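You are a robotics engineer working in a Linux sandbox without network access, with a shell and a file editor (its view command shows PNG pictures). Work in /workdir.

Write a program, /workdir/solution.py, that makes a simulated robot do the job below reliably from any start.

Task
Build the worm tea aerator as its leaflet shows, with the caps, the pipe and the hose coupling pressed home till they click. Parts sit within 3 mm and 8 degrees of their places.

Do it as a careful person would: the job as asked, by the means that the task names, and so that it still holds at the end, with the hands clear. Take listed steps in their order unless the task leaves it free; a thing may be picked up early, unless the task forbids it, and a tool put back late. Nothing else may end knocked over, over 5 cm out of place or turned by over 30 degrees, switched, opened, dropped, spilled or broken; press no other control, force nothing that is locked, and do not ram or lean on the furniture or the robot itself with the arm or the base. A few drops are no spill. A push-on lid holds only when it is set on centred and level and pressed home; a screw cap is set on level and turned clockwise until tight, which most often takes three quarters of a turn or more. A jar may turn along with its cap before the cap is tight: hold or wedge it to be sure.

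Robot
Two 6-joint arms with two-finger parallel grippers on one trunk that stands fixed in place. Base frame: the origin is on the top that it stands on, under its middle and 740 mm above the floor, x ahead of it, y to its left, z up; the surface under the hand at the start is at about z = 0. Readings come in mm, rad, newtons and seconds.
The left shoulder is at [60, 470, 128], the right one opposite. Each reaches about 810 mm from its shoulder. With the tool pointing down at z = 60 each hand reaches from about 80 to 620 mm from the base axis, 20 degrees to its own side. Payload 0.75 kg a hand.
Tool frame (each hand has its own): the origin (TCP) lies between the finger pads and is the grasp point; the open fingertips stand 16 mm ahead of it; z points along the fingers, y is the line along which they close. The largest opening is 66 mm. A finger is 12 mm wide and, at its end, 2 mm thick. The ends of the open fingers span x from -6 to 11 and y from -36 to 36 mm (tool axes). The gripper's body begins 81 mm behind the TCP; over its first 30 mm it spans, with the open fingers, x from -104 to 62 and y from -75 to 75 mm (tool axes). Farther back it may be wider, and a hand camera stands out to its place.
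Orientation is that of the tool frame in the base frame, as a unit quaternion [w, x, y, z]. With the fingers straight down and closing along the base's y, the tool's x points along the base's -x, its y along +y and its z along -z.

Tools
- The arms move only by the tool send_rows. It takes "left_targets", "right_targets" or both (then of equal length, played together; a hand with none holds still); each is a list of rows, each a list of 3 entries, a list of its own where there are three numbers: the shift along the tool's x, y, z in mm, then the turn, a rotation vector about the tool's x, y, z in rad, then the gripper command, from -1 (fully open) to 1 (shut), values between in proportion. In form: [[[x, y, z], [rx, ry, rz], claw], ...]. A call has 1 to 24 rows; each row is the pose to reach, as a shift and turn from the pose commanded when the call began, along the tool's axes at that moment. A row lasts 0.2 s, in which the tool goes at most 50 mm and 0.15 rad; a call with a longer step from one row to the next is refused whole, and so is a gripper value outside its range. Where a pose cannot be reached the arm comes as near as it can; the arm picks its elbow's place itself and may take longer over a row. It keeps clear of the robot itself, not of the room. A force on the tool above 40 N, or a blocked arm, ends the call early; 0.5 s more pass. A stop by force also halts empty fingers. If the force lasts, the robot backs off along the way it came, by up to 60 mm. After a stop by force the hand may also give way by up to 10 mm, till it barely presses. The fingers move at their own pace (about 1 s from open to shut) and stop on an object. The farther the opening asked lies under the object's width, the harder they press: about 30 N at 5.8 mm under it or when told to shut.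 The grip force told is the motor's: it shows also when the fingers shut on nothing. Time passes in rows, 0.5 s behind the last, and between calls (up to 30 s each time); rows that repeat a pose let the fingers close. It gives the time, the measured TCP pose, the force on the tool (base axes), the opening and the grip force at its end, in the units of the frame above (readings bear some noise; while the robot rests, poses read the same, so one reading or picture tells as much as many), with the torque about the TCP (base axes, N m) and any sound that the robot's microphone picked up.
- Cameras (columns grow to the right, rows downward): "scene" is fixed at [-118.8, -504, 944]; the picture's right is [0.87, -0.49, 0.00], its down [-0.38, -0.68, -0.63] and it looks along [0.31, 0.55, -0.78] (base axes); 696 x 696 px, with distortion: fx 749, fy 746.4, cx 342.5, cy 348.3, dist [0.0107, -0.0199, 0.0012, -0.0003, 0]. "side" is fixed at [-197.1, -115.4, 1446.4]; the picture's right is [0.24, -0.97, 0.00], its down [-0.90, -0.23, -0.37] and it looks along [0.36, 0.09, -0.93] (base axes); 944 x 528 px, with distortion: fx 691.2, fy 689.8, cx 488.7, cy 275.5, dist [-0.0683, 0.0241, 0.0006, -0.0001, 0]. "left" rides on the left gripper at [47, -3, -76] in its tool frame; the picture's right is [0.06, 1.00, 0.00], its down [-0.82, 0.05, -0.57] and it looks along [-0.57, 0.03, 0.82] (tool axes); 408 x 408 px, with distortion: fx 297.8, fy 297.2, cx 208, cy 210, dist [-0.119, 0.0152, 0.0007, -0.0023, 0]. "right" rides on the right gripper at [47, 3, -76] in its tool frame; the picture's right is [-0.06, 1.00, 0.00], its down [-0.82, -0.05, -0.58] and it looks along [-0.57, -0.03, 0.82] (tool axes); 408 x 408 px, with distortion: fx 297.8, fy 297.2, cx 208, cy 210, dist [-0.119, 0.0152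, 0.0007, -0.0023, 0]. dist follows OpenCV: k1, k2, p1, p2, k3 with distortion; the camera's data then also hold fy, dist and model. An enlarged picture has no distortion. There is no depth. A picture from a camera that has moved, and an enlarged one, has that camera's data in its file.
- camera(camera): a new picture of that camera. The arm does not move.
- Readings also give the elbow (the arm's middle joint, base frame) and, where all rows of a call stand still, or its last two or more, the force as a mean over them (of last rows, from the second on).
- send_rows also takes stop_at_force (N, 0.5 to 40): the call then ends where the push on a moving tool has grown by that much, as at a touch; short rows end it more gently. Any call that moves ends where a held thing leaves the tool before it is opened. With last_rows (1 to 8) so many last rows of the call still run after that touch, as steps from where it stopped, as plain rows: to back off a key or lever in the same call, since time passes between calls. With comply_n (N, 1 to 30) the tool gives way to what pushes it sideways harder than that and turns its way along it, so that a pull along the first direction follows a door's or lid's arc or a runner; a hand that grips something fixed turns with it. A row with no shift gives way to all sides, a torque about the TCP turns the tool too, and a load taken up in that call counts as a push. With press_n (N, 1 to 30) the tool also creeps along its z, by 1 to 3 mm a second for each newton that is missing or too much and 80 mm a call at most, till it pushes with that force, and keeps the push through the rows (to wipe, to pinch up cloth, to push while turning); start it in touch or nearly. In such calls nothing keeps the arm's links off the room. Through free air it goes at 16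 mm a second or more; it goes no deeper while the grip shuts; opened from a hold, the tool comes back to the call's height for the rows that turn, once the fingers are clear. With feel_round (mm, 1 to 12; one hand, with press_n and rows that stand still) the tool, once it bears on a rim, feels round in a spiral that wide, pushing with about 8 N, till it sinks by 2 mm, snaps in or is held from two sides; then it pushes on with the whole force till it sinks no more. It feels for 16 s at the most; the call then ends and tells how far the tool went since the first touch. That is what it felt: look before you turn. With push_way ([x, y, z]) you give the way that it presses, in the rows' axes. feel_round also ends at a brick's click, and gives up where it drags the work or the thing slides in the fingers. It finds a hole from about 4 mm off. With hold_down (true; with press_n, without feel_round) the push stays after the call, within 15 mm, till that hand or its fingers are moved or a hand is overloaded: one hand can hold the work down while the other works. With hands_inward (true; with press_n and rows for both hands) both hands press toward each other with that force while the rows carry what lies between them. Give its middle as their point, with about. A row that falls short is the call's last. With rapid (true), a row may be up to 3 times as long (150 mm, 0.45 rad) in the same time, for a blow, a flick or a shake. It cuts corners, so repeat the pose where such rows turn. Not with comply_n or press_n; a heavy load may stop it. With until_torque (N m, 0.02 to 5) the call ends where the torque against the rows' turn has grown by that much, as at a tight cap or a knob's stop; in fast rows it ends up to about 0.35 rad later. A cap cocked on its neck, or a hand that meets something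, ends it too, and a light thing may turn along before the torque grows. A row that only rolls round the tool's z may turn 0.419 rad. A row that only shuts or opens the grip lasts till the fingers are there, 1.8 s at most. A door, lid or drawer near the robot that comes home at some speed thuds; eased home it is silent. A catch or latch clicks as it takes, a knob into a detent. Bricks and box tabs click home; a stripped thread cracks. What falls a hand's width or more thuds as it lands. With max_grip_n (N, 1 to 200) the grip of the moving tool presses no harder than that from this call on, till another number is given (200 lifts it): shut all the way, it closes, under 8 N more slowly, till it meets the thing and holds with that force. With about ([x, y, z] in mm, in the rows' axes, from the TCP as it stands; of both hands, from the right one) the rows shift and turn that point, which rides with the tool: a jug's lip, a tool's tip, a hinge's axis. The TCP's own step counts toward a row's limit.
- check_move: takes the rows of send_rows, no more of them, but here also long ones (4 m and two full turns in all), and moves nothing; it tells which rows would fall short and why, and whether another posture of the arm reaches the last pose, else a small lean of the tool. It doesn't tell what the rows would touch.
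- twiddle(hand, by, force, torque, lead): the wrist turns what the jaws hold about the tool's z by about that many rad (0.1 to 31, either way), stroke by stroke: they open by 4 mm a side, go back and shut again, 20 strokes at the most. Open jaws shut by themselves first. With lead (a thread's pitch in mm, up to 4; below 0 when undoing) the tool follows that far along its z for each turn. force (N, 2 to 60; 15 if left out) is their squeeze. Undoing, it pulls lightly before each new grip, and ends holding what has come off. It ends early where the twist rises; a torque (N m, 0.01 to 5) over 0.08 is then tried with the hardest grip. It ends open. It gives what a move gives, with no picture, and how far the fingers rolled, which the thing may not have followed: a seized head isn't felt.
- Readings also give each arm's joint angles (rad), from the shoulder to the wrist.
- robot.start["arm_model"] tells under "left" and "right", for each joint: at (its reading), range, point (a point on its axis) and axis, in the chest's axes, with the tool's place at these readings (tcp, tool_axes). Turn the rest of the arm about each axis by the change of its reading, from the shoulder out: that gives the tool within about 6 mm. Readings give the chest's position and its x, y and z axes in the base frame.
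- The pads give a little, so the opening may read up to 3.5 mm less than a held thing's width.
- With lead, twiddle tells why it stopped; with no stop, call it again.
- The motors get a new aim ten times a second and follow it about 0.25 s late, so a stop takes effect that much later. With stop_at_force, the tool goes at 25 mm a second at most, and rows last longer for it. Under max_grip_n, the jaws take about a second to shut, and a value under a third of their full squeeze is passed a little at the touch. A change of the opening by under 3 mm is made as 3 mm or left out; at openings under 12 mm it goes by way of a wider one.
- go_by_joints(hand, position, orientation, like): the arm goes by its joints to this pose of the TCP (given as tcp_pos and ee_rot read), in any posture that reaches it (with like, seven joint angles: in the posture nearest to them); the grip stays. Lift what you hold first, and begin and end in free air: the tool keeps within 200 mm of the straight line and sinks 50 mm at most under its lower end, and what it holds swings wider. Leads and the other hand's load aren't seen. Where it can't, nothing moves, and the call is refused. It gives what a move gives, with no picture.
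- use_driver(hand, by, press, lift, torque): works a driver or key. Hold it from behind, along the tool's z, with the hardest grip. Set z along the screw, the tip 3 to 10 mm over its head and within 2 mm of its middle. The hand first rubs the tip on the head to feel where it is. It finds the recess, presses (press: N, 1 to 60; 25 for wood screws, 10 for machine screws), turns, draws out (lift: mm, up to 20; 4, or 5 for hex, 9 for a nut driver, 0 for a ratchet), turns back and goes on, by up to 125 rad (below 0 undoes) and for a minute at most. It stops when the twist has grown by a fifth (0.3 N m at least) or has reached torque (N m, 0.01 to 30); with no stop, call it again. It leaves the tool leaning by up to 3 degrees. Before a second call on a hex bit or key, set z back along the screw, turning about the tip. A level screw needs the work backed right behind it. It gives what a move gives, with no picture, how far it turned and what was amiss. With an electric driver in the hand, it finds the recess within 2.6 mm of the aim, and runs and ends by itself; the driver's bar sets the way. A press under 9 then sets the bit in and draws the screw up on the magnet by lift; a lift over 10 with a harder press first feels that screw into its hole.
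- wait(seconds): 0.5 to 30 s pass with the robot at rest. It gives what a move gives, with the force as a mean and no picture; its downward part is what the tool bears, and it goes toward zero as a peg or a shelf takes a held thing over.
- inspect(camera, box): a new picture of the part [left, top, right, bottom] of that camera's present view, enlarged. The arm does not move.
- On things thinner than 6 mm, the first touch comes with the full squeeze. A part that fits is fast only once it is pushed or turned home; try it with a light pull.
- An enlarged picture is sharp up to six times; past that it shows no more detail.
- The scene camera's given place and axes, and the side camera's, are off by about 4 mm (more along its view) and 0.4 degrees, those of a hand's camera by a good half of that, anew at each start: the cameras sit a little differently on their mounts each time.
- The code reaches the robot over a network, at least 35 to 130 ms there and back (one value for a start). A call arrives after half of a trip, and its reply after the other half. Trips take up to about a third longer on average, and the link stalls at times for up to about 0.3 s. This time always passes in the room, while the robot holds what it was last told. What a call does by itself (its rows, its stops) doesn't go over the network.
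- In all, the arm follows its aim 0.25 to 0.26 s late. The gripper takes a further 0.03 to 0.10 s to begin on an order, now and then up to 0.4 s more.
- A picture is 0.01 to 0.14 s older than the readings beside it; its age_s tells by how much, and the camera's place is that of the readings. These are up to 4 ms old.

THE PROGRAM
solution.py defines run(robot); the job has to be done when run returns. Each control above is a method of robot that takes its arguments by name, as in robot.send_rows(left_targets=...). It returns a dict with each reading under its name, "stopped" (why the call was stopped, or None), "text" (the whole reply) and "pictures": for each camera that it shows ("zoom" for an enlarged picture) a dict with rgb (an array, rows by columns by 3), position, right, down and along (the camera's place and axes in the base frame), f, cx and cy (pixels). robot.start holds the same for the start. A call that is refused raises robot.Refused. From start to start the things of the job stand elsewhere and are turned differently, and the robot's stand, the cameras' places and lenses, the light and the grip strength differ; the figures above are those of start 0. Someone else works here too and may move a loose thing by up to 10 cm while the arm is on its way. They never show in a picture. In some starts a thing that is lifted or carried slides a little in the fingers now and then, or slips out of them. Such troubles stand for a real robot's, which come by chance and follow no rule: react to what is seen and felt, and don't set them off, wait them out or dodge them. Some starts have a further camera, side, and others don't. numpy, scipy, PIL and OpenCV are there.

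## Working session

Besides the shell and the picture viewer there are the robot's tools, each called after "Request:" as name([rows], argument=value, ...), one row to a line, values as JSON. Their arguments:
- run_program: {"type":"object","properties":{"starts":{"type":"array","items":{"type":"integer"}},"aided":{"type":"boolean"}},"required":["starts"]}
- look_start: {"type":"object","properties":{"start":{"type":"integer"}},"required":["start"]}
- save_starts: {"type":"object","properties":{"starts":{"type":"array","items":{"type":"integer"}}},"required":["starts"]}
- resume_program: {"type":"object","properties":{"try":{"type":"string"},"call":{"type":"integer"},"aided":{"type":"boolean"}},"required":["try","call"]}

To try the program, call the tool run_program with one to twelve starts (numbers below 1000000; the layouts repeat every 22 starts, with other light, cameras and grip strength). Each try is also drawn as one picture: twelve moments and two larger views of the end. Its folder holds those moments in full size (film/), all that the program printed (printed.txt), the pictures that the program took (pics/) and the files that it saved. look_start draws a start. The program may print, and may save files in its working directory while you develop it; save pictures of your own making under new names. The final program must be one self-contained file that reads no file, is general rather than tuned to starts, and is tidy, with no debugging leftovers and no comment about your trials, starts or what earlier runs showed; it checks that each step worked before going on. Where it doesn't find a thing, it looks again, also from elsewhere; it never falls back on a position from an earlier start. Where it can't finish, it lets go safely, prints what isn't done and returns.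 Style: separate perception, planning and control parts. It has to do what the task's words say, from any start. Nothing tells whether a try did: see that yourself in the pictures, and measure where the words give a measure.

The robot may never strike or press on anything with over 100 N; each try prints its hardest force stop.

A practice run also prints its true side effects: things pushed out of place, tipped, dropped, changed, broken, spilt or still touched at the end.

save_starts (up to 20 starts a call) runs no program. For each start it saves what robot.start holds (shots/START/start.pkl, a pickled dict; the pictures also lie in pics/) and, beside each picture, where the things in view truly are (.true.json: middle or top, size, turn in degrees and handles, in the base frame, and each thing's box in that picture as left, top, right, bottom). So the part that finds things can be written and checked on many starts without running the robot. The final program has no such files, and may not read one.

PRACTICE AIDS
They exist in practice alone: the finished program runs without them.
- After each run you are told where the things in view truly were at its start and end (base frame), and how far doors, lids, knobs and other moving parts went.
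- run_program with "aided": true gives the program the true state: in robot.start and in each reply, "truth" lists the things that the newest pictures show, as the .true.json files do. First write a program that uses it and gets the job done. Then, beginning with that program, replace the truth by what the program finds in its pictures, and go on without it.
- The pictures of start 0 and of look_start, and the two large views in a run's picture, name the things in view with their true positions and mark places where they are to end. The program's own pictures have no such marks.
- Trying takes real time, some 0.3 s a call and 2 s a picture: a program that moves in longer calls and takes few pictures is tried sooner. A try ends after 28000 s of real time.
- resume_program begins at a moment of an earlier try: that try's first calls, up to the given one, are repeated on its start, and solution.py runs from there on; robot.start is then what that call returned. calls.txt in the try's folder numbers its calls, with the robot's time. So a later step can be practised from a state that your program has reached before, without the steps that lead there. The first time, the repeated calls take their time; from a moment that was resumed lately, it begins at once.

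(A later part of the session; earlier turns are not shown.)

Request:
run_program(starts=[50,51,55,56,59,61,62,63,45,46,48,66])

```text
start 50: the program ran to its end; ended at 1040 s after 588 calls; force stops 0; side effects: none; picture: runs/021_start50/film.png
truly, at the start (base frame, mm): rubber gasket middle [453.0, 247.0, 6.0], turned 87.0 degrees; air stone middle [357.0, 191.0, 32.0], turned -162.0 degrees; rubber gasket middle [431.0, 308.0, 10.0], turned -82.0 degrees; air stone middle [342.0, 400.0, 23.0], turned -80.0 degrees; rubber gasket middle [305.0, 97.0, 6.0], turned 118.0 degrees; air stone middle [450.0, 101.0, 23.0], turned 168.0 degrees; rubber gasket middle [374.0, 104.0, 10.0], turned 94.0 degrees; air stone middle [309.0, 242.0, 32.0], turned 8.0 degrees; spacer collar middle [284.0, -273.0, 20.0], turned -53.0 degrees; mesh basket middle [389.0, -221.0, 49.0], turned 51.0 degrees; basket lid middle [201.0, -327.0, 17.0], turned -10.0 degrees; stone cap middle [199.0, 232.0, 9.0], turned 119.0 degrees; stone cap middle [202.0, 346.0, 9.0], turned -34.0 degrees; stone cap middle [252.0, 402.0, 9.0], turned -119.0 degrees; stone cap middle [196.0, 132.0, 9.0], turned 129.0 degrees; air pipe middle [384.0, -402.0, 92.0], turned -80.0 degrees
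truly, at the end (base frame, mm): rubber gasket middle [275.0, 10.0, 33.0], turned 39.0 degrees; air stone middle [375.0, 10.0, 62.0], turned -131.0 degrees; rubber gasket middle [275.0, -90.0, 33.0], turned -136.0 degrees; air stone middle [275.0, 11.0, 62.0], turned -132.0 degrees; rubber gasket middle [375.0, 10.0, 33.0], turned 73.0 degrees; air stone middle [374.0, -90.0, 62.0], turned -179.0 degrees; rubber gasket middle [375.0, -91.0, 33.0], turned 105.0 degrees; air stone middle [274.0, -90.0, 62.0], turned 9.0 degrees; spacer collar middle [325.0, -40.0, 56.0], turned 12.0 degrees; mesh basket middle [324.0, -40.0, 107.0], turned 108.0 degrees; basket lid middle [326.0, -40.0, 157.0], turned -129.0 degrees; stone cap middle [275.0, -90.0, 93.0], turned 65.0 degrees; stone cap middle [375.0, 10.0, 93.0], turned 88.0 degrees; stone cap middle [275.0, 10.0, 93.0], turned -107.0 degrees; stone cap middle [375.0, -90.0, 93.0], turned 147.0 degrees; air pipe middle [325.0, -40.0, 110.0], turned -34.0 degrees
The aerator is built.

start 51: the program ran to its end; ended at 1032 s after 583 calls; force stops 0; side effects: none; picture: runs/021_start51/film.png
truly, at the start (base frame, mm): rubber gasket middle [347.0, 402.0, 6.0], turned -28.0 degrees; air stone middle [459.0, 234.0, 14.0], turned 93.0 degrees; rubber gasket middle [295.0, 201.0, 15.0], turned 25.0 degrees; air stone middle [406.0, 388.0, 23.0], turned 104.0 degrees; rubber gasket middle [459.0, 96.0, 6.0], turned -45.0 degrees; air stone middle [350.0, 211.0, 32.0], turned -55.0 degrees; rubber gasket middle [363.0, 108.0, 11.0], turned -150.0 degrees; air stone middle [454.0, 317.0, 23.0], turned 54.0 degrees; spacer collar middle [228.0, -388.0, 20.0], turned -84.0 degrees; mesh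 basket middle [394.0, -239.0, 49.0], turned 126.0 degrees; basket lid middle [194.0, -277.0, 15.0], turned -28.0 degrees; stone cap middle [197.0, 214.0, 9.0], turned 122.0 degrees; stone cap middle [231.0, 381.0, 9.0], turned -119.0 degrees; stone cap middle [223.0, 286.0, 18.0], turned -50.0 degrees; stone cap middle [200.0, 124.0, 9.0], turned 36.0 degrees; air pipe middle [375.0, -395.0, 92.0], turned -90.0 degrees
truly, at the end (base frame, mm): rubber gasket middle [375.0, 11.0, 33.0], turned -71.0 degrees; air stone middle [275.0, 10.0, 62.0], turned 158.0 degrees; rubber gasket middle [275.0, 10.0, 33.0], turned -20.0 degrees; air stone middle [374.0, 11.0, 62.0], turned 62.0 degrees; rubber gasket middle [275.0, -89.0, 33.0], turned -72.0 degrees; air stone middle [375.0, -89.0, 62.0], turned -119.0 degrees; rubber gasket middle [375.0, -90.0, 33.0], turned -137.0 degrees; air stone middle [276.0, -90.0, 62.0], turned -24.0 degrees; mesh basket middle [325.0, -40.0, 107.0], turned -167.0 degrees; basket lid middle [325.0, -40.0, 157.0], turned 11.0 degrees; stone cap middle [375.0, 10.0, 93.0], turned 113.0 degrees; stone cap middle [275.0, 10.0, 93.0], turned -126.0 degrees; stone cap middle [275.0, -90.0, 93.0], turned -117.0 degrees; stone cap middle [375.0, -90.0, 93.0], turned 39.0 degrees; air pipe middle [325.0, -40.0, 110.0], turned -45.0 degrees; hose coupling middle [325.0, -40.0, 200.0], turned -120.0 degrees
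The aerator is built.

start 55: the program ran to its end; ended at 971 s after 524 calls; force stops 0; side effects: none; picture: runs/021_start55/film.png
truly, at the start (base frame, mm): rubber gasket middle [416.0, 292.0, 15.0], turned 139.0 degrees; air stone middle [488.0, 261.0, 23.0], turned -176.0 degrees; rubber gasket middle [425.0, 365.0, 13.0], turned 143.0 degrees; air stone middle [505.0, 188.0, 15.0], turned 87.0 degrees; rubber gasket middle [347.0, 283.0, 15.0], turned 94.0 degrees; air stone middle [509.0, 339.0, 23.0], turned -95.0 degrees; rubber gasket middle [364.0, 115.0, 13.0], turned -136.0 degrees; air stone middle [362.0, 395.0, 23.0], turned -3.0 degrees; spacer collar middle [264.0, -226.0, 16.0], turned 35.0 degrees; mesh basket middle [488.0, -184.0, 45.0], turned -140.0 degrees; basket lid middle [256.0, -348.0, 16.0], turned 167.0 degrees; stone cap middle [247.0, 165.0, 9.0], turned 125.0 degrees; stone cap middle [255.0, 102.0, 9.0], turned -12.0 degrees; stone cap middle [279.0, 380.0, 9.0], turned 20.0 degrees; stone cap middle [309.0, 192.0, 18.0], turned -175.0 degrees; air pipe middle [426.0, -394.0, 92.0], turned -93.0 degrees
truly, at the end (base frame, mm): rubber gasket middle [425.0, 10.0, 33.0], turned 143.0 degrees; air stone middle [426.0, -91.0, 62.0], turned 48.0 degrees; rubber gasket middle [325.0, -91.0, 33.0], turned -19.0 degrees; air stone middle [324.0, 10.0, 62.0], turned -141.0 degrees; rubber gasket middle [325.0, 10.0, 33.0], turned 75.0 degrees; air stone middle [324.0, -90.0, 62.0], turned 171.0 degrees; rubber gasket middle [425.0, -90.0, 33.0], turned -179.0 degrees; air stone middle [426.0, 10.0, 62.0], turned 5.0 degrees; spacer collar middle [375.0, -40.0, 56.0], turned -83.0 degrees; mesh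 basket middle [374.0, -40.0, 107.0], turned -125.0 degrees; basket lid middle [374.0, -39.0, 157.0], turned 64.0 degrees; stone cap middle [325.0, -90.0, 93.0], turned 76.0 degrees; stone cap middle [425.0, -90.0, 93.0], turned -37.0 degrees; stone cap middle [325.0, 10.0, 93.0], turned 14.0 degrees; stone cap middle [425.0, 10.0, 93.0], turned -133.0 degrees; air pipe middle [375.0, -40.0, 110.0], turned -50.0 degrees
The aerator is built.

start 56: the program ran to its end; ended at 915 s after 491 calls; force stops 0; side effects: none; picture: runs/021_start56/film.png
truly, at the start (base frame, mm): rubber gasket middle [451.0, 310.0, 15.0], turned -124.0 degrees; air stone middle [394.0, 380.0, 23.0], turned -180.0 degrees; rubber gasket middle [475.0, 392.0, 6.0], turned -48.0 degrees; air stone middle [333.0, 393.0, 23.0], turned -171.0 degrees; rubber gasket middle [499.0, 238.0, 6.0], turned -165.0 degrees; air stone middle [349.0, 230.0, 32.0], turned 12.0 degrees; rubber gasket middle [371.0, 112.0, 12.0], turned -104.0 degrees; air stone middle [505.0, 177.0, 23.0], turned 66.0 degrees; spacer collar middle [249.0, -390.0, 11.0], turned -6.0 degrees; mesh basket middle [421.0, -213.0, 49.0], turned 139.0 degrees; basket lid middle [245.0, -204.0, 15.0], turned 155.0 degrees; stone cap middle [273.0, 270.0, 18.0], turned -180.0 degrees; stone cap middle [246.0, 324.0, 9.0], turned 94.0 degrees; stone cap middle [427.0, 91.0, 9.0], turned -76.0 degrees; stone cap middle [318.0, 301.0, 18.0], turned 130.0 degrees; air pipe middle [425.0, -395.0, 92.0], turned -90.0 degrees
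truly, at the end (base frame, mm): rubber gasket middle [325.0, -89.0, 33.0], turned -121.0 degrees; air stone middle [425.0, 10.0, 62.0], turned 114.0 degrees; rubber gasket middle [325.0, 11.0, 33.0], turned -98.0 degrees; air stone middle [326.0, 10.0, 62.0], turned 144.0 degrees; rubber gasket middle [425.0, 10.0, 33.0], turned 167.0 degrees; air stone middle [324.0, -89.0, 62.0], turned 34.0 degrees; rubber gasket middle [424.0, -90.0, 33.0], turned -94.0 degrees; air stone middle [425.0, -91.0, 62.0], turned 87.0 degrees; spacer collar middle [375.0, -40.0, 56.0], turned -110.0 degrees; mesh basket middle [375.0, -40.0, 107.0], turned 112.0 degrees; basket lid middle [376.0, -39.0, 157.0], turned 75.0 degrees; stone cap middle [425.0, 10.0, 93.0], turned 127.0 degrees; stone cap middle [325.0, 10.0, 93.0], turned 57.0 degrees; stone cap middle [425.0, -90.0, 93.0], turned -27.0 degrees; stone cap middle [325.0, -90.0, 93.0], turned 145.0 degrees; air pipe middle [375.0, -40.0, 110.0], turned -48.0 degrees
The aerator is built.

start 59: the program ran to its end; ended at 1065 s after 618 calls; force stops 0; side effects: none; picture: runs/021_start59/film.png
truly, at the start (base frame, mm): rubber gasket middle [374.0, 62.0, 12.0], turned -171.0 degrees; air stone middle [311.0, 343.0, 14.0], turned 179.0 degrees; rubber gasket middle [450.0, 347.0, 6.0], turned 25.0 degrees; air stone middle [458.0, 272.0, 23.0], turned -132.0 degrees; rubber gasket middle [434.0, 202.0, 6.0], turned -67.0 degrees; air stone middle [450.0, 131.0, 14.0], turned -88.0 degrees; rubber gasket middle [288.0, 153.0, 15.0], turned 47.0 degrees; air stone middle [372.0, 354.0, 23.0], turned -30.0 degrees; spacer collar middle [273.0, -314.0, 20.0], turned -99.0 degrees; mesh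 basket middle [376.0, -342.0, 49.0], turned 43.0 degrees; basket lid middle [215.0, -411.0, 19.0], turned 74.0 degrees; stone cap middle [276.0, 74.0, 18.0], turned -60.0 degrees; stone cap middle [229.0, 42.0, 9.0], turned 118.0 degrees; stone cap middle [228.0, 195.0, 18.0], turned 44.0 degrees; stone cap middle [173.0, 123.0, 9.0], turned 69.0 degrees; air pipe middle [369.0, -441.0, 92.0], turned -79.0 degrees
truly, at the end (base frame, mm): rubber gasket middle [274.0, -140.0, 33.0], turned -123.0 degrees; air stone middle [374.0, -140.0, 62.0], turned -138.0 degrees; rubber gasket middle [275.0, -39.0, 33.0], turned -54.0 degrees; air stone middle [274.0, -140.0, 62.0], turned 94.0 degrees; rubber gasket middle [375.0, -40.0, 33.0], turned -103.0 degrees; air stone middle [275.0, -39.0, 62.0], turned -66.0 degrees; rubber gasket middle [374.0, -140.0, 33.0], turned 37.0 degrees; air stone middle [375.0, -40.0, 62.0], turned -23.0 degrees; spacer collar middle [325.0, -90.0, 56.0], turned -35.0 degrees; mesh basket middle [324.0, -89.0, 107.0], turned 127.0 degrees; basket lid middle [325.0, -89.0, 157.0], turned -25.0 degrees; stone cap middle [374.0, -140.0, 93.0], turned -81.0 degrees; stone cap middle [274.0, -139.0, 93.0], turned 104.0 degrees; stone cap middle [375.0, -40.0, 93.0], turned 89.0 degrees; stone cap middle [275.0, -39.0, 93.0], turned -47.0 degrees; air pipe middle [324.0, -89.0, 110.0], turned -28.0 degrees
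The aerator is built.

start 61: the program ran to its end; ended at 934 s after 553 calls; force stops 0; side effects: none; picture: runs/021_start61/film.png
truly, at the start (base frame, mm): rubber gasket middle [353.0, 173.0, 15.0], turned 3.0 degrees; air stone middle [461.0, 439.0, 23.0], turned 75.0 degrees; rubber gasket middle [397.0, 376.0, 15.0], turned 26.0 degrees; air stone middle [401.0, 199.0, 32.0], turned -107.0 degrees; rubber gasket middle [502.0, 263.0, 6.0], turned -144.0 degrees; air stone middle [397.0, 441.0, 23.0], turned -130.0 degrees; rubber gasket middle [503.0, 151.0, 6.0], turned -138.0 degrees; air stone middle [488.0, 383.0, 23.0], turned -36.0 degrees; spacer collar middle [418.0, -126.0, 11.0], turned -139.0 degrees; mesh basket middle [377.0, -306.0, 49.0], turned 167.0 degrees; basket lid middle [246.0, -318.0, 19.0], turned -107.0 degrees; stone cap middle [249.0, 343.0, 9.0], turned 23.0 degrees; stone cap middle [256.0, 147.0, 9.0], turned 112.0 degrees; stone cap middle [246.0, 413.0, 9.0], turned 124.0 degrees; stone cap middle [307.0, 151.0, 9.0], turned 127.0 degrees; air pipe middle [408.0, -365.0, 92.0], turned -84.0 degrees
truly, at the end (base frame, mm): rubber gasket middle [325.0, 61.0, 33.0], turned -84.0 degrees; air stone middle [324.0, -40.0, 62.0], turned 46.0 degrees; rubber gasket middle [425.0, 60.0, 33.0], turned 24.0 degrees; air stone middle [424.0, -40.0, 62.0], turned -167.0 degrees; rubber gasket middle [325.0, -39.0, 33.0], turned 179.0 degrees; air stone middle [325.0, 61.0, 62.0], turned 118.0 degrees; rubber gasket middle [425.0, -41.0, 33.0], turned 171.0 degrees; air stone middle [425.0, 61.0, 62.0], turned -72.0 degrees; spacer collar middle [374.0, 10.0, 56.0], turned -168.0 degrees; mesh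 basket middle [374.0, 10.0, 107.0], turned -118.0 degrees; basket lid middle [374.0, 10.0, 157.0], turned -47.0 degrees; stone cap middle [325.0, -40.0, 93.0], turned -50.0 degrees; stone cap middle [425.0, -40.0, 93.0], turned 104.0 degrees; stone cap middle [425.0, 60.0, 93.0], turned 48.0 degrees; stone cap middle [325.0, 60.0, 93.0], turned 138.0 degrees; air pipe middle [375.0, 10.0, 110.0], turned -43.0 degrees
The aerator is built.

start 62: the program ran to its end; ended at 1056 s after 669 calls; force stops 0; side effects: none; picture: runs/021_start62/film.png
truly, at the start (base frame, mm): rubber gasket middle [455.0, 327.0, 6.0], turned -91.0 degrees; air stone middle [394.0, 86.0, 14.0], turned -1.0 degrees; rubber gasket middle [455.0, 256.0, 6.0], turned 125.0 degrees; air stone middle [292.0, 291.0, 32.0], turned 7.0 degrees; rubber gasket middle [297.0, 401.0, 6.0], turned 91.0 degrees; air stone middle [283.0, 157.0, 32.0], turned -8.0 degrees; rubber gasket middle [396.0, 383.0, 6.0], turned 172.0 degrees; air stone middle [454.0, 100.0, 23.0], turned -150.0 degrees; spacer collar middle [201.0, -224.0, 20.0], turned 147.0 degrees; mesh basket middle [376.0, -326.0, 49.0], turned 73.0 degrees; basket lid middle [232.0, -345.0, 19.0], turned -98.0 degrees; stone cap middle [169.0, 209.0, 9.0], turned -151.0 degrees; stone cap middle [207.0, 147.0, 14.0], turned 2.0 degrees; stone cap middle [229.0, 393.0, 9.0], turned 28.0 degrees; stone cap middle [234.0, 91.0, 9.0], turned -139.0 degrees; air pipe middle [331.0, -430.0, 92.0], turned -98.0 degrees
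truly, at the end (base frame, mm): rubber gasket middle [274.0, -89.0, 33.0], turned -111.0 degrees; air stone middle [275.0, 10.0, 62.0], turned 162.0 degrees; rubber gasket middle [375.0, -90.0, 33.0], turned 135.0 degrees; air stone middle [375.0, 10.0, 62.0], turned -11.0 degrees; rubber gasket middle [375.0, 10.0, 33.0], turned 50.0 degrees; air stone middle [375.0, -89.0, 62.0], turned -27.0 degrees; rubber gasket middle [275.0, 11.0, 33.0], turned 152.0 degrees; air stone middle [274.0, -89.0, 62.0], turned -174.0 degrees; spacer collar middle [325.0, -39.0, 56.0], turned -168.0 degrees; mesh basket middle [325.0, -40.0, 107.0], turned 152.0 degrees; basket lid middle [325.0, -40.0, 157.0], turned -76.0 degrees; stone cap middle [275.0, 11.0, 93.0], turned 180.0 degrees; stone cap middle [275.0, -89.0, 93.0], turned 133.0 degrees; stone cap middle [375.0, 10.0, 93.0], turned 87.0 degrees; stone cap middle [375.0, -90.0, 93.0], turned -161.0 degrees; air pipe middle [325.0, -40.0, 110.0], turned -47.0 degrees
The aerator is built.

start 63: the program ran to its end; ended at 1138 s after 612 calls; force stops 0; side effects: none; picture: runs/021_start63/film.png
truly, at the start (base frame, mm): rubber gasket middle [507.0, 445.0, 6.0], turned 21.0 degrees; air stone middle [454.0, 242.0, 32.0], turned -89.0 degrees; rubber gasket middle [365.0, 321.0, 15.0], turned -90.0 degrees; air stone middle [377.0, 440.0, 14.0], turned -2.0 degrees; rubber gasket middle [333.0, 263.0, 15.0], turned -21.0 degrees; air stone middle [512.0, 295.0, 14.0], turned -95.0 degrees; rubber gasket middle [482.0, 393.0, 6.0], turned -100.0 degrees; air stone middle [502.0, 196.0, 14.0], turned 92.0 degrees; spacer collar middle [293.0, -408.0, 11.0], turned -129.0 degrees;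 mesh basket middle [390.0, -241.0, 49.0], turned -116.0 degrees; basket lid middle [315.0, -154.0, 19.0], turned 16.0 degrees; stone cap middle [327.0, 365.0, 18.0], turned -173.0 degrees; stone cap middle [251.0, 358.0, 9.0], turned 133.0 degrees; stone cap middle [249.0, 231.0, 9.0], turned -78.0 degrees; stone cap middle [263.0, 141.0, 9.0], turned -32.0 degrees; air pipe middle [419.0, -336.0, 92.0], turned -88.0 degrees
truly, at the end (base frame, mm): rubber gasket middle [325.0, 60.0, 33.0], turned -102.0 degrees; air stone middle [425.0, -40.0, 62.0], turned -70.0 degrees; rubber gasket middle [426.0, 60.0, 33.0], turned -113.0 degrees; air stone middle [325.0, -41.0, 62.0], turned 178.0 degrees; rubber gasket middle [425.0, -40.0, 33.0], turned -84.0 degrees; air stone middle [325.0, 61.0, 62.0], turned 137.0 degrees; rubber gasket middle [325.0, -39.0, 33.0], turned 178.0 degrees; air stone middle [426.0, 60.0, 62.0], turned 117.0 degrees; spacer collar middle [375.0, 10.0, 56.0], turned -164.0 degrees; mesh basket middle [376.0, 10.0, 107.0], turned -139.0 degrees; basket lid middle [375.0, 10.0, 157.0], turned 29.0 degrees; stone cap middle [325.0, -40.0, 93.0], turned 146.0 degrees; stone cap middle [425.0, 60.0, 93.0], turned 99.0 degrees; stone cap middle [325.0, 60.0, 93.0], turned -90.0 degrees; stone cap middle [425.0, -40.0, 93.0], turned -40.0 degrees; air pipe middle [375.0, 10.0, 110.0], turned -50.0 degrees
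The aerator is built.

start 45: the program ran to its end; ended at 1008 s after 547 calls; force stops 0; side effects: none; picture: runs/021_start45/film.png
truly, at the start (base frame, mm): rubber gasket middle [406.0, 415.0, 13.0], turned 168.0 degrees; air stone middle [508.0, 397.0, 14.0], turned -94.0 degrees; rubber gasket middle [374.0, 280.0, 15.0], turned 176.0 degrees; air stone middle [468.0, 147.0, 23.0], turned -15.0 degrees; rubber gasket middle [495.0, 309.0, 6.0], turned 22.0 degrees; air stone middle [430.0, 259.0, 32.0], turned -90.0 degrees; rubber gasket middle [365.0, 197.0, 15.0], turned -90.0 degrees; air stone middle [418.0, 358.0, 32.0], turned 153.0 degrees; spacer collar middle [420.0, -404.0, 16.0], turned 65.0 degrees; mesh basket middle [429.0, -159.0, 49.0], turned -86.0 degrees; basket lid middle [252.0, -236.0, 17.0], turned -104.0 degrees; stone cap middle [311.0, 141.0, 9.0], turned 164.0 degrees; stone cap middle [292.0, 273.0, 18.0], turned 2.0 degrees; stone cap middle [289.0, 435.0, 9.0], turned 49.0 degrees; stone cap middle [254.0, 141.0, 9.0], turned 83.0 degrees; air pipe middle [400.0, -343.0, 92.0], turned -102.0 degrees
truly, at the end (base frame, mm): rubber gasket middle [424.0, -40.0, 33.0], turned 21.0 degrees; air stone middle [325.0, 61.0, 62.0], turned 33.0 degrees; rubber gasket middle [325.0, 60.0, 33.0], turned -166.0 degrees; air stone middle [425.0, -40.0, 62.0], turned -2.0 degrees; rubber gasket middle [325.0, -40.0, 33.0], turned -5.0 degrees; air stone middle [326.0, -40.0, 62.0], turned -108.0 degrees; rubber gasket middle [425.0, 61.0, 33.0], turned -96.0 degrees; air stone middle [424.0, 61.0, 62.0], turned 166.0 degrees; spacer collar middle [375.0, 10.0, 56.0], turned -137.0 degrees; mesh basket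 middle [375.0, 11.0, 107.0], turned -22.0 degrees; basket lid middle [374.0, 10.0, 157.0], turned 156.0 degrees; stone cap middle [325.0, -40.0, 93.0], turned -175.0 degrees; stone cap middle [325.0, 60.0, 93.0], turned -40.0 degrees; stone cap middle [425.0, 60.0, 93.0], turned 39.0 degrees; stone cap middle [425.0, -40.0, 93.0], turned 75.0 degrees; air pipe middle [375.0, 10.0, 110.0], turned -65.0 degrees
The aerator is built.

start 46: the program ran to its end; ended at 1030 s after 588 calls; force stops 0; side effects: none; picture: runs/021_start46/film.png
truly, at the start (base frame, mm): rubber gasket middle [454.0, 200.0, 6.0], turned 165.0 degrees; air stone middle [322.0, 315.0, 32.0], turned 117.0 degrees; rubber gasket middle [322.0, 397.0, 6.0], turned 145.0 degrees; air stone middle [350.0, 239.0, 32.0], turned -4.0 degrees; rubber gasket middle [321.0, 185.0, 15.0], turned 4.0 degrees; air stone middle [432.0, 379.0, 23.0], turned 29.0 degrees; rubber gasket middle [437.0, 112.0, 6.0], turned -24.0 degrees; air stone middle [403.0, 227.0, 32.0], turned -84.0 degrees; spacer collar middle [281.0, -287.0, 20.0], turned 21.0 degrees; mesh basket middle [346.0, -205.0, 49.0], turned -167.0 degrees; basket lid middle [209.0, -333.0, 16.0], turned 158.0 degrees; stone cap middle [274.0, 312.0, 18.0], turned -172.0 degrees; stone cap middle [225.0, 255.0, 18.0], turned 163.0 degrees; stone cap middle [269.0, 393.0, 9.0], turned -160.0 degrees; stone cap middle [171.0, 145.0, 9.0], turned -85.0 degrees; air pipe middle [382.0, -390.0, 92.0], turned -91.0 degrees
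truly, at the end (base frame, mm): rubber gasket middle [275.0, -90.0, 33.0], turned 115.0 degrees; air stone middle [275.0, 10.0, 62.0], turned 82.0 degrees; rubber gasket middle [375.0, 10.0, 33.0], turned 107.0 degrees; air stone middle [276.0, -90.0, 62.0], turned 1.0 degrees; rubber gasket middle [275.0, 10.0, 33.0], turned 32.0 degrees; air stone middle [375.0, 10.0, 62.0], turned -12.0 degrees; rubber gasket middle [375.0, -90.0, 33.0], turned -72.0 degrees; air stone middle [375.0, -90.0, 62.0], turned -18.0 degrees; spacer collar middle [325.0, -40.0, 56.0], turned -6.0 degrees; mesh basket middle [325.0, -39.0, 107.0], turned -107.0 degrees; basket lid middle [326.0, -39.0, 157.0], turned 49.0 degrees; stone cap middle [275.0, -90.0, 93.0], turned 109.0 degrees; stone cap middle [375.0, -90.0, 93.0], turned 110.0 degrees; stone cap middle [375.0, 10.0, 93.0], turned 164.0 degrees; stone cap middle [275.0, 10.0, 93.0], turned -67.0 degrees; air pipe middle [325.0, -40.0, 110.0], turned -46.0 degrees
The aerator is built.

start 48: the program ran to its end; ended at 829 s after 469 calls; force stops 0; side effects: none; picture: runs/021_start48/film.png
truly, at the start (base frame, mm): rubber gasket middle [393.0, 440.0, 6.0], turned 49.0 degrees; air stone middle [309.0, 439.0, 23.0], turned -33.0 degrees; rubber gasket middle [344.0, 301.0, 15.0], turned -172.0 degrees; air stone middle [407.0, 299.0, 23.0], turned -71.0 degrees; rubber gasket middle [326.0, 164.0, 13.0], turned 138.0 degrees; air stone middle [397.0, 145.0, 23.0], turned 102.0 degrees; rubber gasket middle [268.0, 361.0, 15.0], turned 131.0 degrees; air stone middle [343.0, 235.0, 32.0], turned -131.0 degrees; spacer collar middle [268.0, -330.0, 20.0], turned 42.0 degrees; mesh basket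 middle [352.0, -198.0, 49.0], turned -87.0 degrees; basket lid middle [154.0, -276.0, 16.0], turned 35.0 degrees; stone cap middle [155.0, 301.0, 13.0], turned 179.0 degrees; stone cap middle [145.0, 205.0, 9.0], turned -179.0 degrees; stone cap middle [209.0, 229.0, 18.0], turned -13.0 degrees; stone cap middle [216.0, 341.0, 18.0], turned -41.0 degrees; air pipe middle [317.0, -358.0, 92.0], turned -99.0 degrees
truly, at the end (base frame, mm): rubber gasket middle [324.0, 60.0, 33.0], turned -17.0 degrees; air stone middle [225.0, 60.0, 62.0], turned -94.0 degrees; rubber gasket middle [225.0, -40.0, 33.0], turned 147.0 degrees; air stone middle [325.0, 60.0, 62.0], turned -102.0 degrees; rubber gasket middle [325.0, -39.0, 33.0], turned 146.0 degrees; air stone middle [325.0, -39.0, 62.0], turned 84.0 degrees; rubber gasket middle [226.0, 60.0, 33.0], turned 104.0 degrees; air stone middle [225.0, -40.0, 62.0], turned -164.0 degrees; spacer collar middle [274.0, 10.0, 56.0], turned 35.0 degrees; mesh basket middle [353.0, -196.0, 49.0], turned -91.0 degrees; basket lid middle [153.0, -276.0, 16.0], turned 36.0 degrees; stone cap middle [225.0, 60.0, 93.0], turned -26.0 degrees; stone cap middle [225.0, -40.0, 93.0], turned 152.0 degrees; stone cap middle [325.0, -40.0, 93.0], turned 28.0 degrees; stone cap middle [325.0, 60.0, 93.0], turned 2.0 degrees; air pipe middle [275.0, 10.0, 110.0], turned -58.0 degrees
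Stopped: no clear way.
Not in place or not clicked home: basket, lid, coupling.

start 66: the program ran to its end; ended at 934 s after 581 calls; force stops 0; side effects: none; picture: runs/021_start66/film.png
truly, at the start (base frame, mm): rubber gasket middle [288.0, 501.0, 6.0], turned -148.0 degrees; air stone middle [408.0, 496.0, 23.0], turned 101.0 degrees; rubber gasket middle [448.0, 339.0, 6.0], turned 68.0 degrees; air stone middle [357.0, 367.0, 32.0], turned -16.0 degrees; rubber gasket middle [444.0, 432.0, 6.0], turned 148.0 degrees; air stone middle [355.0, 490.0, 23.0], turned -20.0 degrees; rubber gasket middle [352.0, 243.0, 15.0], turned -11.0 degrees; air stone middle [285.0, 373.0, 32.0], turned -68.0 degrees; spacer collar middle [434.0, -76.0, 11.0], turned 46.0 degrees; mesh basket middle [328.0, -175.0, 49.0], turned -157.0 degrees; basket lid middle [205.0, -207.0, 18.0], turned -79.0 degrees; stone cap middle [201.0, 436.0, 9.0], turned -139.0 degrees; stone cap middle [196.0, 386.0, 9.0], turned -156.0 degrees; stone cap middle [202.0, 271.0, 9.0], turned 20.0 degrees; stone cap middle [226.0, 317.0, 18.0], turned 77.0 degrees; air pipe middle [368.0, -271.0, 92.0], turned -90.0 degrees
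truly, at the end (base frame, mm): rubber gasket middle [275.0, 110.0, 33.0], turned 144.0 degrees; air stone middle [375.0, 10.0, 62.0], turned 41.0 degrees; rubber gasket middle [275.0, 10.0, 33.0], turned 20.0 degrees; air stone middle [275.0, 10.0, 62.0], turned -62.0 degrees; rubber gasket middle [375.0, 109.0, 33.0], turned 118.0 degrees; air stone middle [375.0, 109.0, 62.0], turned -72.0 degrees; rubber gasket middle [375.0, 10.0, 33.0], turned -29.0 degrees; air stone middle [275.0, 110.0, 62.0], turned -105.0 degrees; spacer collar middle [326.0, 60.0, 56.0], turned 92.0 degrees; mesh basket middle [324.0, 59.0, 107.0], turned -96.0 degrees; basket lid middle [325.0, 60.0, 157.0], turned 165.0 degrees; stone cap middle [275.0, 110.0, 93.0], turned 160.0 degrees; stone cap middle [375.0, 110.0, 93.0], turned 172.0 degrees; stone cap middle [275.0, 10.0, 93.0], turned -35.0 degrees; stone cap middle [375.0, 10.0, 93.0], turned 65.0 degrees; air pipe middle [325.0, 60.0, 110.0], turned -58.0 degrees
The aerator is built.
```

```bash
cd /workdir; grep -n "take basket" runs/021_start48/trace.txt | head -3; awk '/take basket/{f=1} f' runs/021_start48/trace.txt | sed 's/  */ /g' | cut -c1-170 | head -60; echo; grep -h "TROUBLE\|CRASH" runs/021_start*/trace.txt | awk '{$1="";$2="";$3="";print}' | sort | uniq -c
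```

```text
359: 773.0 c411 v112 take basket [ 351.03 -195.42   50.53] [0.   0.01 1.  ] right lean 30.00 cost 1.53 
 773.0 c411 v112 take basket [ 351.03 -195.42 50.53] [0. 0.01 1. ] right lean 30.00 cost 1.53 
 785.7 c416 v114 follow 0.70 0.54 0.70 348 [-0.44 1.72 0.59]
 785.7 c416 v114 near look [-0.44 1.72 1.41] 0.00 lean 30.00
 794.0 c420 v114 grasp miss [-0.17 -1.19 0.11]
 794.0 c420 v114 grasp miss [-0.17 -1.19 0.11]
 795.2 c421 v114 gap 52.10 squeeze 18.10
 797.6 c422 v114 seating lean 29.85 drop 0.00 q [ 1.15 0.34 1.67 -0. 0.62 0. ] cost 0.27
 797.6 c422 v114 TROUBLE NoWay no clear way
 797.6 c422 v114 seating lean 29.85 drop 0.00 q [ 1.15 0.34 1.67 -0. 0.62 0. ] cost 0.27
 797.6 c422 v114 TROUBLE NoWay no clear way
 797.6 c422 v114 TROUBLE NoWay no clear way
 797.6 c422 v114 TROUBLE NoWay no clear way
 797.6 c422 v114 TROUBLE NoWay no clear way
 797.6 c422 v114 TROUBLE NoWay no clear way
 797.6 c422 v114 TROUBLE NoWay no clear way
 797.6 c422 v114 TROUBLE NoWay no clear way
 797.6 c422 v114 TROUBLE NoWay no clear way
 797.6 c422 v114 TROUBLE NoWay no clear way
 797.6 c422 v114 TROUBLE NoWay no clear way
 797.6 c422 v114 TROUBLE NoWay no clear way
 797.6 c422 v114 TROUBLE NoWay no clear way
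 797.6 c422 v114 TROUBLE NoWay no clear way
 797.6 c422 v114 TROUBLE NoWay no clear way
 797.6 c422 v114 TROUBLE NoWay no clear way
 797.6 c422 v114 TROUBLE NoWay no clear way
 797.6 c422 v114 TROUBLE NoWay no clear way
 797.6 c422 v114 TROUBLE NoWay no clear way
 797.6 c422 v114 TROUBLE NoWay no clear way
 797.6 c422 v114 TROUBLE NoWay no clear way
 797.6 c422 v114 TROUBLE NoWay no clear way
 797.6 c422 v114 TROUBLE NoWay no clear way
 797.6 c422 v114 TROUBLE NoWay no clear way
 818.2 c423 v114 [right send_rows] stopped in row 17 (right hand): the force on the tool changed by as much as was asked; the commanded pose now lies on the row's line, a
 828.6 c428 v114 END cpu 63 real 1034

      1    TROUBLE Lost the base is not where it was
      3    TROUBLE Missing the cap is not where it was
      1    TROUBLE Missing the collar is not where it was
     24    TROUBLE NoWay no clear way
      1    TROUBLE Slip stopped in row 11 (left hand): the held thing left the tool; the commanded pose is now the measured one
      1    TROUBLE Slip stopped in row 13 (left hand): the held thing left the tool; the commanded pose is now the measured one
      1    TROUBLE Slip stopped in row 8 (left hand): the held thing left the tool; the commanded pose is now the measured one
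      1    TROUBLE Trouble the basket has slid in the fingers
      3    TROUBLE Trouble the cap has moved
      1    TROUBLE Trouble the collar has moved
      1    TROUBLE Trouble the gasket has moved
      5    TROUBLE Trouble the gasket has slid in the fingers
      1    TROUBLE Trouble the stone has moved
```

```bash
cd /workdir && grep "TROUBLE\|CRASH\|thumbing" runs/021_start*/trace.txt | grep -v start48 | sed 's/  */ /g' | cut -c10-150; python3 st.py 021 | grep -v "^miss\|^down" | cut -c1-170
```

```text
start45/trace.txt: 187.7 c104 v35 TROUBLE Trouble the gasket has slid in the fingers
start45/trace.txt: 661.8 c364 v98 TROUBLE Trouble the cap has moved
start45/trace.txt: 705.5 c388 v104 TROUBLE Missing the cap is not where it was
start46/trace.txt: 712.5 c368 v99 thumbing right lean 0.00 depth 0.00 cost 0.00
start50/trace.txt: 358.6 c198 v57 TROUBLE Slip stopped in row 11 (left hand): the held thing left the tool; the commanded pose is now the mea
start50/trace.txt: 870.7 c463 v113 TROUBLE Lost the base is not where it was
start50/trace.txt: 878.1 c467 v115 TROUBLE Trouble the basket has slid in the fingers
start51/trace.txt: 170.1 c96 v34 TROUBLE Trouble the gasket has slid in the fingers
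start51/trace.txt: 486.8 c275 v79 TROUBLE Trouble the stone has moved
start55/trace.txt: 447.9 c250 v69 TROUBLE Slip stopped in row 13 (left hand): the held thing left the tool; the commanded pose is now the mea
start55/trace.txt: 480.9 c267 v72 TROUBLE Slip stopped in row 8 (left hand): the held thing left the tool; the commanded pose is now the meas
start56/trace.txt: 190.0 c106 v36 TROUBLE Trouble the gasket has moved
start59/trace.txt: 190.2 c108 v36 TROUBLE Trouble the gasket has slid in the fingers
start61/trace.txt: 503.9 c281 v82 TROUBLE Trouble the cap has moved
start61/trace.txt: 588.7 c327 v93 TROUBLE Missing the cap is not where it was
start63/trace.txt: 156.7 c87 v32 TROUBLE Trouble the gasket has slid in the fingers
start63/trace.txt: 200.1 c112 v37 TROUBLE Trouble the gasket has slid in the fingers
start63/trace.txt: 770.5 c395 v105 TROUBLE Trouble the cap has moved
start63/trace.txt: 773.8 c397 v106 TROUBLE Missing the cap is not where it was
021_start45/ 897.5 v127 basket held 0.47 137 [ 0. 0.25 -1.05 0.53 0.14 -0.37]
021_start45/ 980.5 v137 coupling held 0.76 118 [-0.17 0.49 -2.74 0.46 -0.54 -0.46]
021_start50/ 870.7 v113 basket held 0.32 166 [-0.52 -0.55 5.21 -1.64 2.04 1.02]
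021_start50/ 874.1 v114 basket held 0.31 163 [-5. -0.33 -2.09 -0.19 1.08 0.12]
021_start50/ 878.1 v115 basket held 0.42 401 [17.21 0.56 23.36 0.57 -0.85 -0.36]
021_start50/ 1010.2 v128 coupling held 0.73 98 [ 0.34 0.39 -3.96 0.48 -3.78 -0.54]
021_start51/ 152.1 v32 gasket held 0.84 113 [ 0.71 0.01 -1.23 -0.48 9.63 0.39]
021_start51/ 895.8 v122 basket held 0.49 133 [-0.58 0.12 1.24 -0.06 1.12 0.05]
021_start51/ 898.4 v123 basket held 0.49 133 [-0.02 -0. 0.04 -0.02 0.06 0.03]
021_start55/ 176.2 v34 gasket held 0.92 116 [ 1.25 -0.07 4.83 -0.11 4.19 0.07]
021_start55/ 797.0 v107 collar held 0.95 139 [ 2.44 0.42 -0.82 0.14 -0.52 -0.09]
021_start56/ 890.2 v126 coupling held 0.70 127 [-2.1 -0.45 -1.54 0.04 0.24 -0.03]
021_start59/ 190.2 v36 gasket held 0.91 116 [ 0.08 -0. -0.58 -0.28 7.57 0.31]
021_start61/ 804.8 v119 lid held 0.86 237 [ 0.54 0.18 2.84 -0.02 -2.51 0.02]
021_start63/ 142.1 v30 gasket held 0.94 110 [ 0.2 0. -0.65 -0.26 4.68 0.18]
021_start63/ 156.7 v32 gasket held 0.93 111 [ 0.14 -0.03 -0.69 -0.29 6.42 0.24]
021_start63/ 200.1 v37 gasket held 0.81 111 [-0.06 -0.02 -0.57 0.13 5.63 -0.18]
021_start66/ 139.9 v30 gasket held 0.68 116 [ 1.05 -0.08 -2.43 -0.27 3.97 0.03]
check basket 11 mean [ 0.75 -0.14] sd [0.02 0.41] min 0.71
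check cap 49 mean [0.81 0.37] sd [0.02 0.52] min 0.74
check collar 12 mean [ 0.82 -0.23] sd [0.03 0.53] min 0.77
check coupling 11 mean [0.79 0.3 ] sd [0.03 0.42] min 0.73
check gasket 48 mean [0.9  0.56] sd [0.01 0.38] min 0.87
check lid 11 mean [ 0.82 -0.14] sd [0.03 0.44] min 0.78
check pipe 12 mean [0.79 0.21] sd [0.03 0.24] min 0.75
check stone 48 mean [0.85 0.74] sd [0.02 0.7 ] min 0.80
first ok basket 11 mean [0.91] sd [0.29] 
first ok cap 48 mean [0.96] sd [0.2] 
first ok collar 12 mean [1.] sd [0.] 
first ok coupling 11 mean [0.45] sd [0.5] 
first ok gasket 49 mean [0.88] sd [0.33] 
first ok lid 11 mean [1.] sd [0.] 
first ok pipe 12 mean [1.] sd [0.] 
first ok stone 48 mean [0.85] sd [0.35] 
held1 basket 11 mean [ 0.53 -0.3   0.07  0.58 -0.05  0.58  0.05] sd [0.08 0.6  0.34 1.68 0.55 0.86 0.34] min 0.32
held1 cap 52 mean [ 0.86  0.07  0.03 -0.13 -0.07  0.23  0.03] sd [0.05 0.55 0.18 0.49 0.14 0.45 0.09] min 0.74
held1 collar 12 mean [ 0.95  0.5   0.12 -0.05  0.    0.08 -0.  ] sd [0.01 1.13 0.2  0.52 0.18 0.29 0.1 ] min 0.92
held1 coupling 16 mean [ 0.75 -0.06  0.12 -1.17  0.23 -0.47 -0.11] sd [0.08 0.96 0.28 1.19 0.23 1.16 0.32] min 0.52
held1 gasket 49 mean [ 0.89 -0.14  0.05  0.61  0.03  0.87 -0.01] sd [0.05 0.69 0.16 0.76 0.23 0.67 0.1 ] min 0.71
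held1 lid 11 mean [ 0.87  0.07  0.11  0.47 -0.08 -0.29  0.05] sd [0.03 1.1  0.25 0.84 0.39 0.77 0.13] min 0.80
held1 pipe 12 mean [ 0.75 -1.19 -0.06  0.19  0.05  0.52 -0.02] sd [0.06 0.49 0.25 0.37 0.26 0.27 0.09] min 0.67
held1 stone 48 mean [ 0.9  -0.04  0.02 -0.01  0.01  0.23 -0.04] sd [0.06 0.54 0.16 0.29 0.24 0.27 0.13] min 0.69
held2 basket 26 mean [ 0.54  0.53  0.03  0.69  0.05 -0.08 -0.03] sd [0.06 3.5  0.16 4.57 0.2  1.04 0.13] min 0.31
held2 cap 49 mean [ 0.85  0.12 -0.   -0.19 -0.03  0.19  0.01] sd [0.03 0.12 0.03 0.19 0.08 0.16 0.04] min 0.76
held2 collar 24 mean [ 0.94  0.01 -0.   -0.02  0.01 -0.01 -0.  ] sd [0.01 0.02 0.01 0.04 0.04 0.04 0.02] min 0.92
held2 coupling 11 mean [ 0.76  0.06  0.03 -0.06  0.05 -0.05 -0.05] sd [0.02 0.05 0.03 0.08 0.1  0.2  0.1 ] min 0.71
held2 gasket 137 mean [ 0.85  0.12 -0.01 -0.3  -0.01  0.9   0.01] sd [0.09 0.27 0.03 0.58 0.12 1.69 0.07] min 0.60
held2 lid 22 mean [ 0.86  0.    0.    0.   -0.01 -0.   -0.  ] sd [0.03 0.01 0.01 0.02 0.07 0.08 0.02] min 0.79
held2 pipe 12 mean [ 0.74 -0.09 -0.02  0.1   0.01  0.06 -0.01] sd [0.05 0.09 0.06 0.09 0.04 0.04 0.01] min 0.69
held2 stone 107 mean [ 0.89  0.   -0.   -0.03  0.    0.34  0.  ] sd [0.08 0.04 0.03 0.12 0.05 0.79 0.05] min 0.54
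sunk basket 12 mean [-0.04 -0.03 -7.56] sd [0.49 0.46 1.22] 
sunk cap 48 mean [ 0.03 -0.11 -7.55] sd [0.39 0.38 1.12] 
sunk collar 12 mean [ 0.35  0.14 -7.25] sd [0.38 0.48 1.15] 
sunk coupling 11 mean [ 0.61  0.46 -4.65] sd [0.45 0.46 1.2 ] 
sunk gasket 74 mean [ 0.32 -0.41 -5.35] sd [0.77 1.13 3.35] 
sunk lid 11 mean [ 0.23  0.33 -7.59] sd [0.25 0.55 1.38] 
sunk pipe 12 mean [ 0.06 -0.6  -8.35] sd [0.55 0.77 1.62] 
sunk stone 58 mean [ 0.04 -0.14 -6.96] sd [0.54 0.89 2.44] 
```

```bash
cd /workdir && cat tmp/k5.py | head -40; cat lg.py | head -30; sed -n 345,359p runs/021_start48/trace.txt | sed 's/  */ /g' | cut -c1-200; grep survey runs/021_start48/trace.txt | cut -c1-700
```

```text
import sys; sys.path.insert(0,'/workdir')
from plan1 import *
import f_arm; f_arm.note=lambda *a:None
K={st[0].kind.name:st[0].kind for st in STEPS}
s=int(sys.argv[1]); kind=K[sys.argv[2]]; mode=sys.argv[3]; rng=np.random.default_rng(s)
for trial in range(int(sys.argv[4])):
    sc,arms=scene(s); P=Planner(sc,arms)
    for seats in STEPS:
        if seats[0].kind is kind: break
        for seat in seats: sc.set_built(seat)
        sc.loose=[p for p in sc.loose if p.kind is not seats[0].kind]
    seat=seats[0]; old=sc.parts(kind); src=old[0].middle if old else np.array([300,-300,0.]); sc.loose=[p for p in sc.loose if p.kind is not kind]
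    while True:
        u=rng.random(); xy=(u*src+(1-u)*sc.base[:3,3])*[1,1,0]+rng.normal(0,50,3)*[1,1,0]
        axis={'lie':level(rng.random()*7),'down':-UP,'up':UP}[mode]
        g=sc.ground(xy)
        if g not in (0,BOARD_TOP,DECK): continue
        fr=axis_pose(xy+UP*(g+kind.depth(axis)),axis)
        if sc.on_bench(xy) and clearance(carry(fr,kind.balls[None,:,:3])+UP*1.0,kind.balls[:,3],sc.things()+sc.floors())[0]>0: break
    part=Part(kind,fr); sc.loose.append(part); log=[]; t=time.time()
    for step in range(4):
        pl=P.direct([part],seat)
        if pl: log.append('direct %s l%d'%(pl.arm.side[0],round(pl.lean/DEG))); break
        pl=P.staging([part])
        if not pl: log.append('NONE'); break
        sc.forget(part); put=P.shelving(pl.arm,kind,pl.tool[:3,3])(pl.grip,pl.arm.kinematics.posture(pl.tool))
        if not put: log.append('NOPUT'); break
        part=Part(kind,put.tool@inverse(pl.grip)); sc.loose.append(part); log.append('stage %s l%d ->(%d,%d) a%d'%(pl.arm.side[0],round(pl.lean/DEG),*part.middle[:2],round(angle_between(part.axis,UP)/DEG)))
    print(s,fr[:3,3].round(),'dbase %d'%norm((fr[:3,3]-sc.base[:3,3])[:2]),' | '.join(log),'%.0fs'%(time.time()-t),flush=True)
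"""lg.py run v1 v2 ... : overlays of logged fits"""
from meas import *
import n_job as J
from n_job import *
KN={st[0].kind.name:st[0].kind for st in STEPS}
class Run:
    def __init__(s,name):
        s.dir=glob.glob('/workdir/runs/'+name)[0]; s.L=pickle.load(open(s.dir+'/log.pkl','rb'))
        s.files=[f for f in sorted(glob.glob(s.dir+'/pics/*.png'),key=lambda f:int(os.path.basename(f).split('_')[0])) if not os.path.basename(f).startswith('000_')]
    def view(s,i):
        e=s.L['views'][i]; v=View(dict(e['pic'],rgb=np.array(Image.open(s.files[i]).convert('RGB'))),e['bench'])
        v.frame,v.tool,v.gap,v.marks,v.truth,v.read_q,v.side=e['frame'],e['tool'],e['gap'],e['marks'],e['truth'],e['read_q'],e['side']
        cover_fingers(v,v.tool,v.gap); return v
    def shape(s,m):
        if m[0]=='base':
            return Shape(*m[4]) if isinstance(m[4],list) else base_shape([])
        return KN[m[0].replace('held ','')].shape
    def overlay(s,i,up=1):
        v=s.view(i); im=cv2.resize(v.rgb,None,fx=up,fy=up,interpolation=cv2.INTER_CUBIC)
        for m in v.marks: draw(v,s.shape(m),m[1],im,up)
        return im,'%d '%i+' '.join('%s %.2f'%(m[0][:4],m[2]) for m in v.marks)[:50]
if __name__=='__main__':
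    R=None; out=[]
    for a in sys.argv[1:]:
        if 'start' in a: R=Run(a)
        elif a[0]=='r': out.append((R.view(int(a[1:])).rgb,a))
        else: out.append(R.overlay(int(a)))
    mont([o[0] for o in out],'tmp/m.png',min(len(out),4),408 if len(out)<5 else 360,[o[1] for o in out])
 750.5 c399 v109 held 0.92 132 [ 1.02 0.22 -0.07 -0.26 0.32 0.16]
 750.5 c399 v109 base 0.70 199 [-0.25 -0.69 0.33 -0.22 0.06 -0.1 ]
 750.5 c399 v109 over seat [ 0.14 1.66 23.04]
 752.7 c401 v110 held 0.92 132 [ 0.01 -0.01 -0.01 0.11 -0.03 -0.06]
 752.7 c401 v110 base 0.74 253 [-0.07 -0.37 0.41 -0.33 0.15 -0.05]
 752.7 c401 v110 over seat [1.27 0.44 7.91]
 756.4 c403 v110 settled [-0.4 -0.22 2.45]
 759.4 c404 v110 sunk [ 0.23 0.33 -8.54] force [3. 7.8 2.4] sight [ 0.34 0.7 -0.63]
 759.4 c405 v111 held 0.94 132 [-0.02 -0.01 0.06 0.01 0.01 -0. ]
 759.4 c405 v111 seen [ 0.26 0.37 -8.58]
 765.5 c407 v111 down 13.52 [ 0.48 0.28 16.64] force [0.8 3.1 0.6]
 773.0 c411 v112 base 0.64 515 [ 0.68 1.34 0.35 -0.39 0.05 0.2 ]
 773.0 c411 v112 check 0.80 0.73 46 [-0.39 0.1 -0.92 0.03 -0.27 0. ]
 773.0 c411 v112 done collar False -0.92
 773.0 c411 v112 take basket [ 351.03 -195.42 50.53] [0. 0.01 1. ] right lean 30.00 cost 1.53 
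 103.5 c66 v27 survey basket(351,-195,49;4;1.6) stone(396,147,23;0;1.5) gasket(325,166,13;29;1.5) coupling(190,-166,23;91;1.1) lid(153,-273,18;13;1.4) cap(208,230,18;0;1.6) cap(144,206,9;0;1.4) stone(307,440,23;0;1.6) stone(405,300,23;0;1.5) stone(342,236,32;1;1.3) gasket(266,362,15;2;1.2) gasket(391,441,6;2;1.5) gasket(342,302,15;1;1.6) cap(215,342,18;2;1.7) cap(154,302,14;29;1.7) collar(268,-327,20;2;1.7) pipe(316,-355,92;0;0.0)
```

```bash
cd /workdir && cat plan1.py | head -40; python3 lg.py 021_start48 r112 r113 r114
```

```text
from det import *
from l_grasp import *
def scene(s):
    f='tmp/scene%d.pkl'%s
    if not os.path.exists(f):
        sc,V,arms,t=build(s)
        sg=[(v,fit_base(v,sc.base_shape,sc.base,20)) for v in V if v.tag in('base','find')]
        sc.calibrate(list(arms.values()),[Sighting(v,f,True) for v,f in sg if f])
        for v in V: arms[v.side].place_view(v)
        S=[v for v in V if v.tag in('survey','find')]
        pickle.dump(dict(base=sc.base,boards=[(b.frame,b.pegs is LARGE_PEGS) for b in find_boards(S)],leaf=find_leaflets(S),pots=find_pots(S),loose=[(p.kind.name,p.frame) for p in sc.loose],arms={k:(a.errors,a.mount_error,a.told_mount) for k,a in arms.items()}),open(f,'wb'))
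    D=pickle.load(open(f,'rb')); sc=Scene(); K={st[0].kind.name:st[0].kind for st in STEPS}
    sc.base,sc.leaflets,sc.pots=D['base'],D['leaf'],D['pots']; sc.boards=[Board(f,LARGE_PEGS if l else SMALL_PEGS) for f,l in D['boards']]
    sc.loose=[Part(K[n],f) for n,f in D['loose'] if abs(f[1,3])<590]
    sc.loose+=[Part(PIPE,pose(None,carry(b.frame,HOLDER)+UP*91.5)) for b in sc.boards if b.pegs is LARGE_PEGS]
    class R:
        start=start(s); Refused=ValueError; check_move=staticmethod(lambda **k:{"text":""})
    arms=[Arm(R,k) for k in('left','right')]
    for a in arms:
        a.errors,a.mount_error,a.told_mount=D['arms'][a.side]
        a.read_q=a.kinematics.posture(pose(tool_axes(0,-10*DEG),a.kinematics.shoulder*[1,1,0]+[220,0,270]))
    return sc,arms
if __name__=='__main__':
  for s in map(int,sys.argv[1:]):
    sc,arms=scene(s); P=Planner(sc,arms); t=time.time(); out=[]
    for seats in STEPS:
        kind=seats[0].kind; o=[]
        for seat in sorted(seats,key=lambda st:-norm(carry(sc.base,st.frame[:3,3])-arms[0].kinematics.shoulder)):
            parts=[p for p in sc.loose if p.kind is kind]
            pl=P.direct(parts,seat)
            if pl is None: o.append('NONE(%s)'%','.join('%d'%(angle_between(p.axis,UP)/DEG) for p in parts)); parts and sc.loose.remove(max(parts,key=lambda p:angle_between(p.axis,UP)))
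            else:
                sc.loose.remove(pl.part); pu=P.seating(pl.arm,seat,pl.grip)
                o.append('%s l%d c%.1f d%d'%(pl.arm.side[0],round(pl.lean/DEG),pl.cost,pu.drop))
            sc.set_built(seat)
        out.append(kind.name[:4]+': '+', '.join(o))
    print(s,'%.0fs'%(time.time()-t),' | '.join(out))
```

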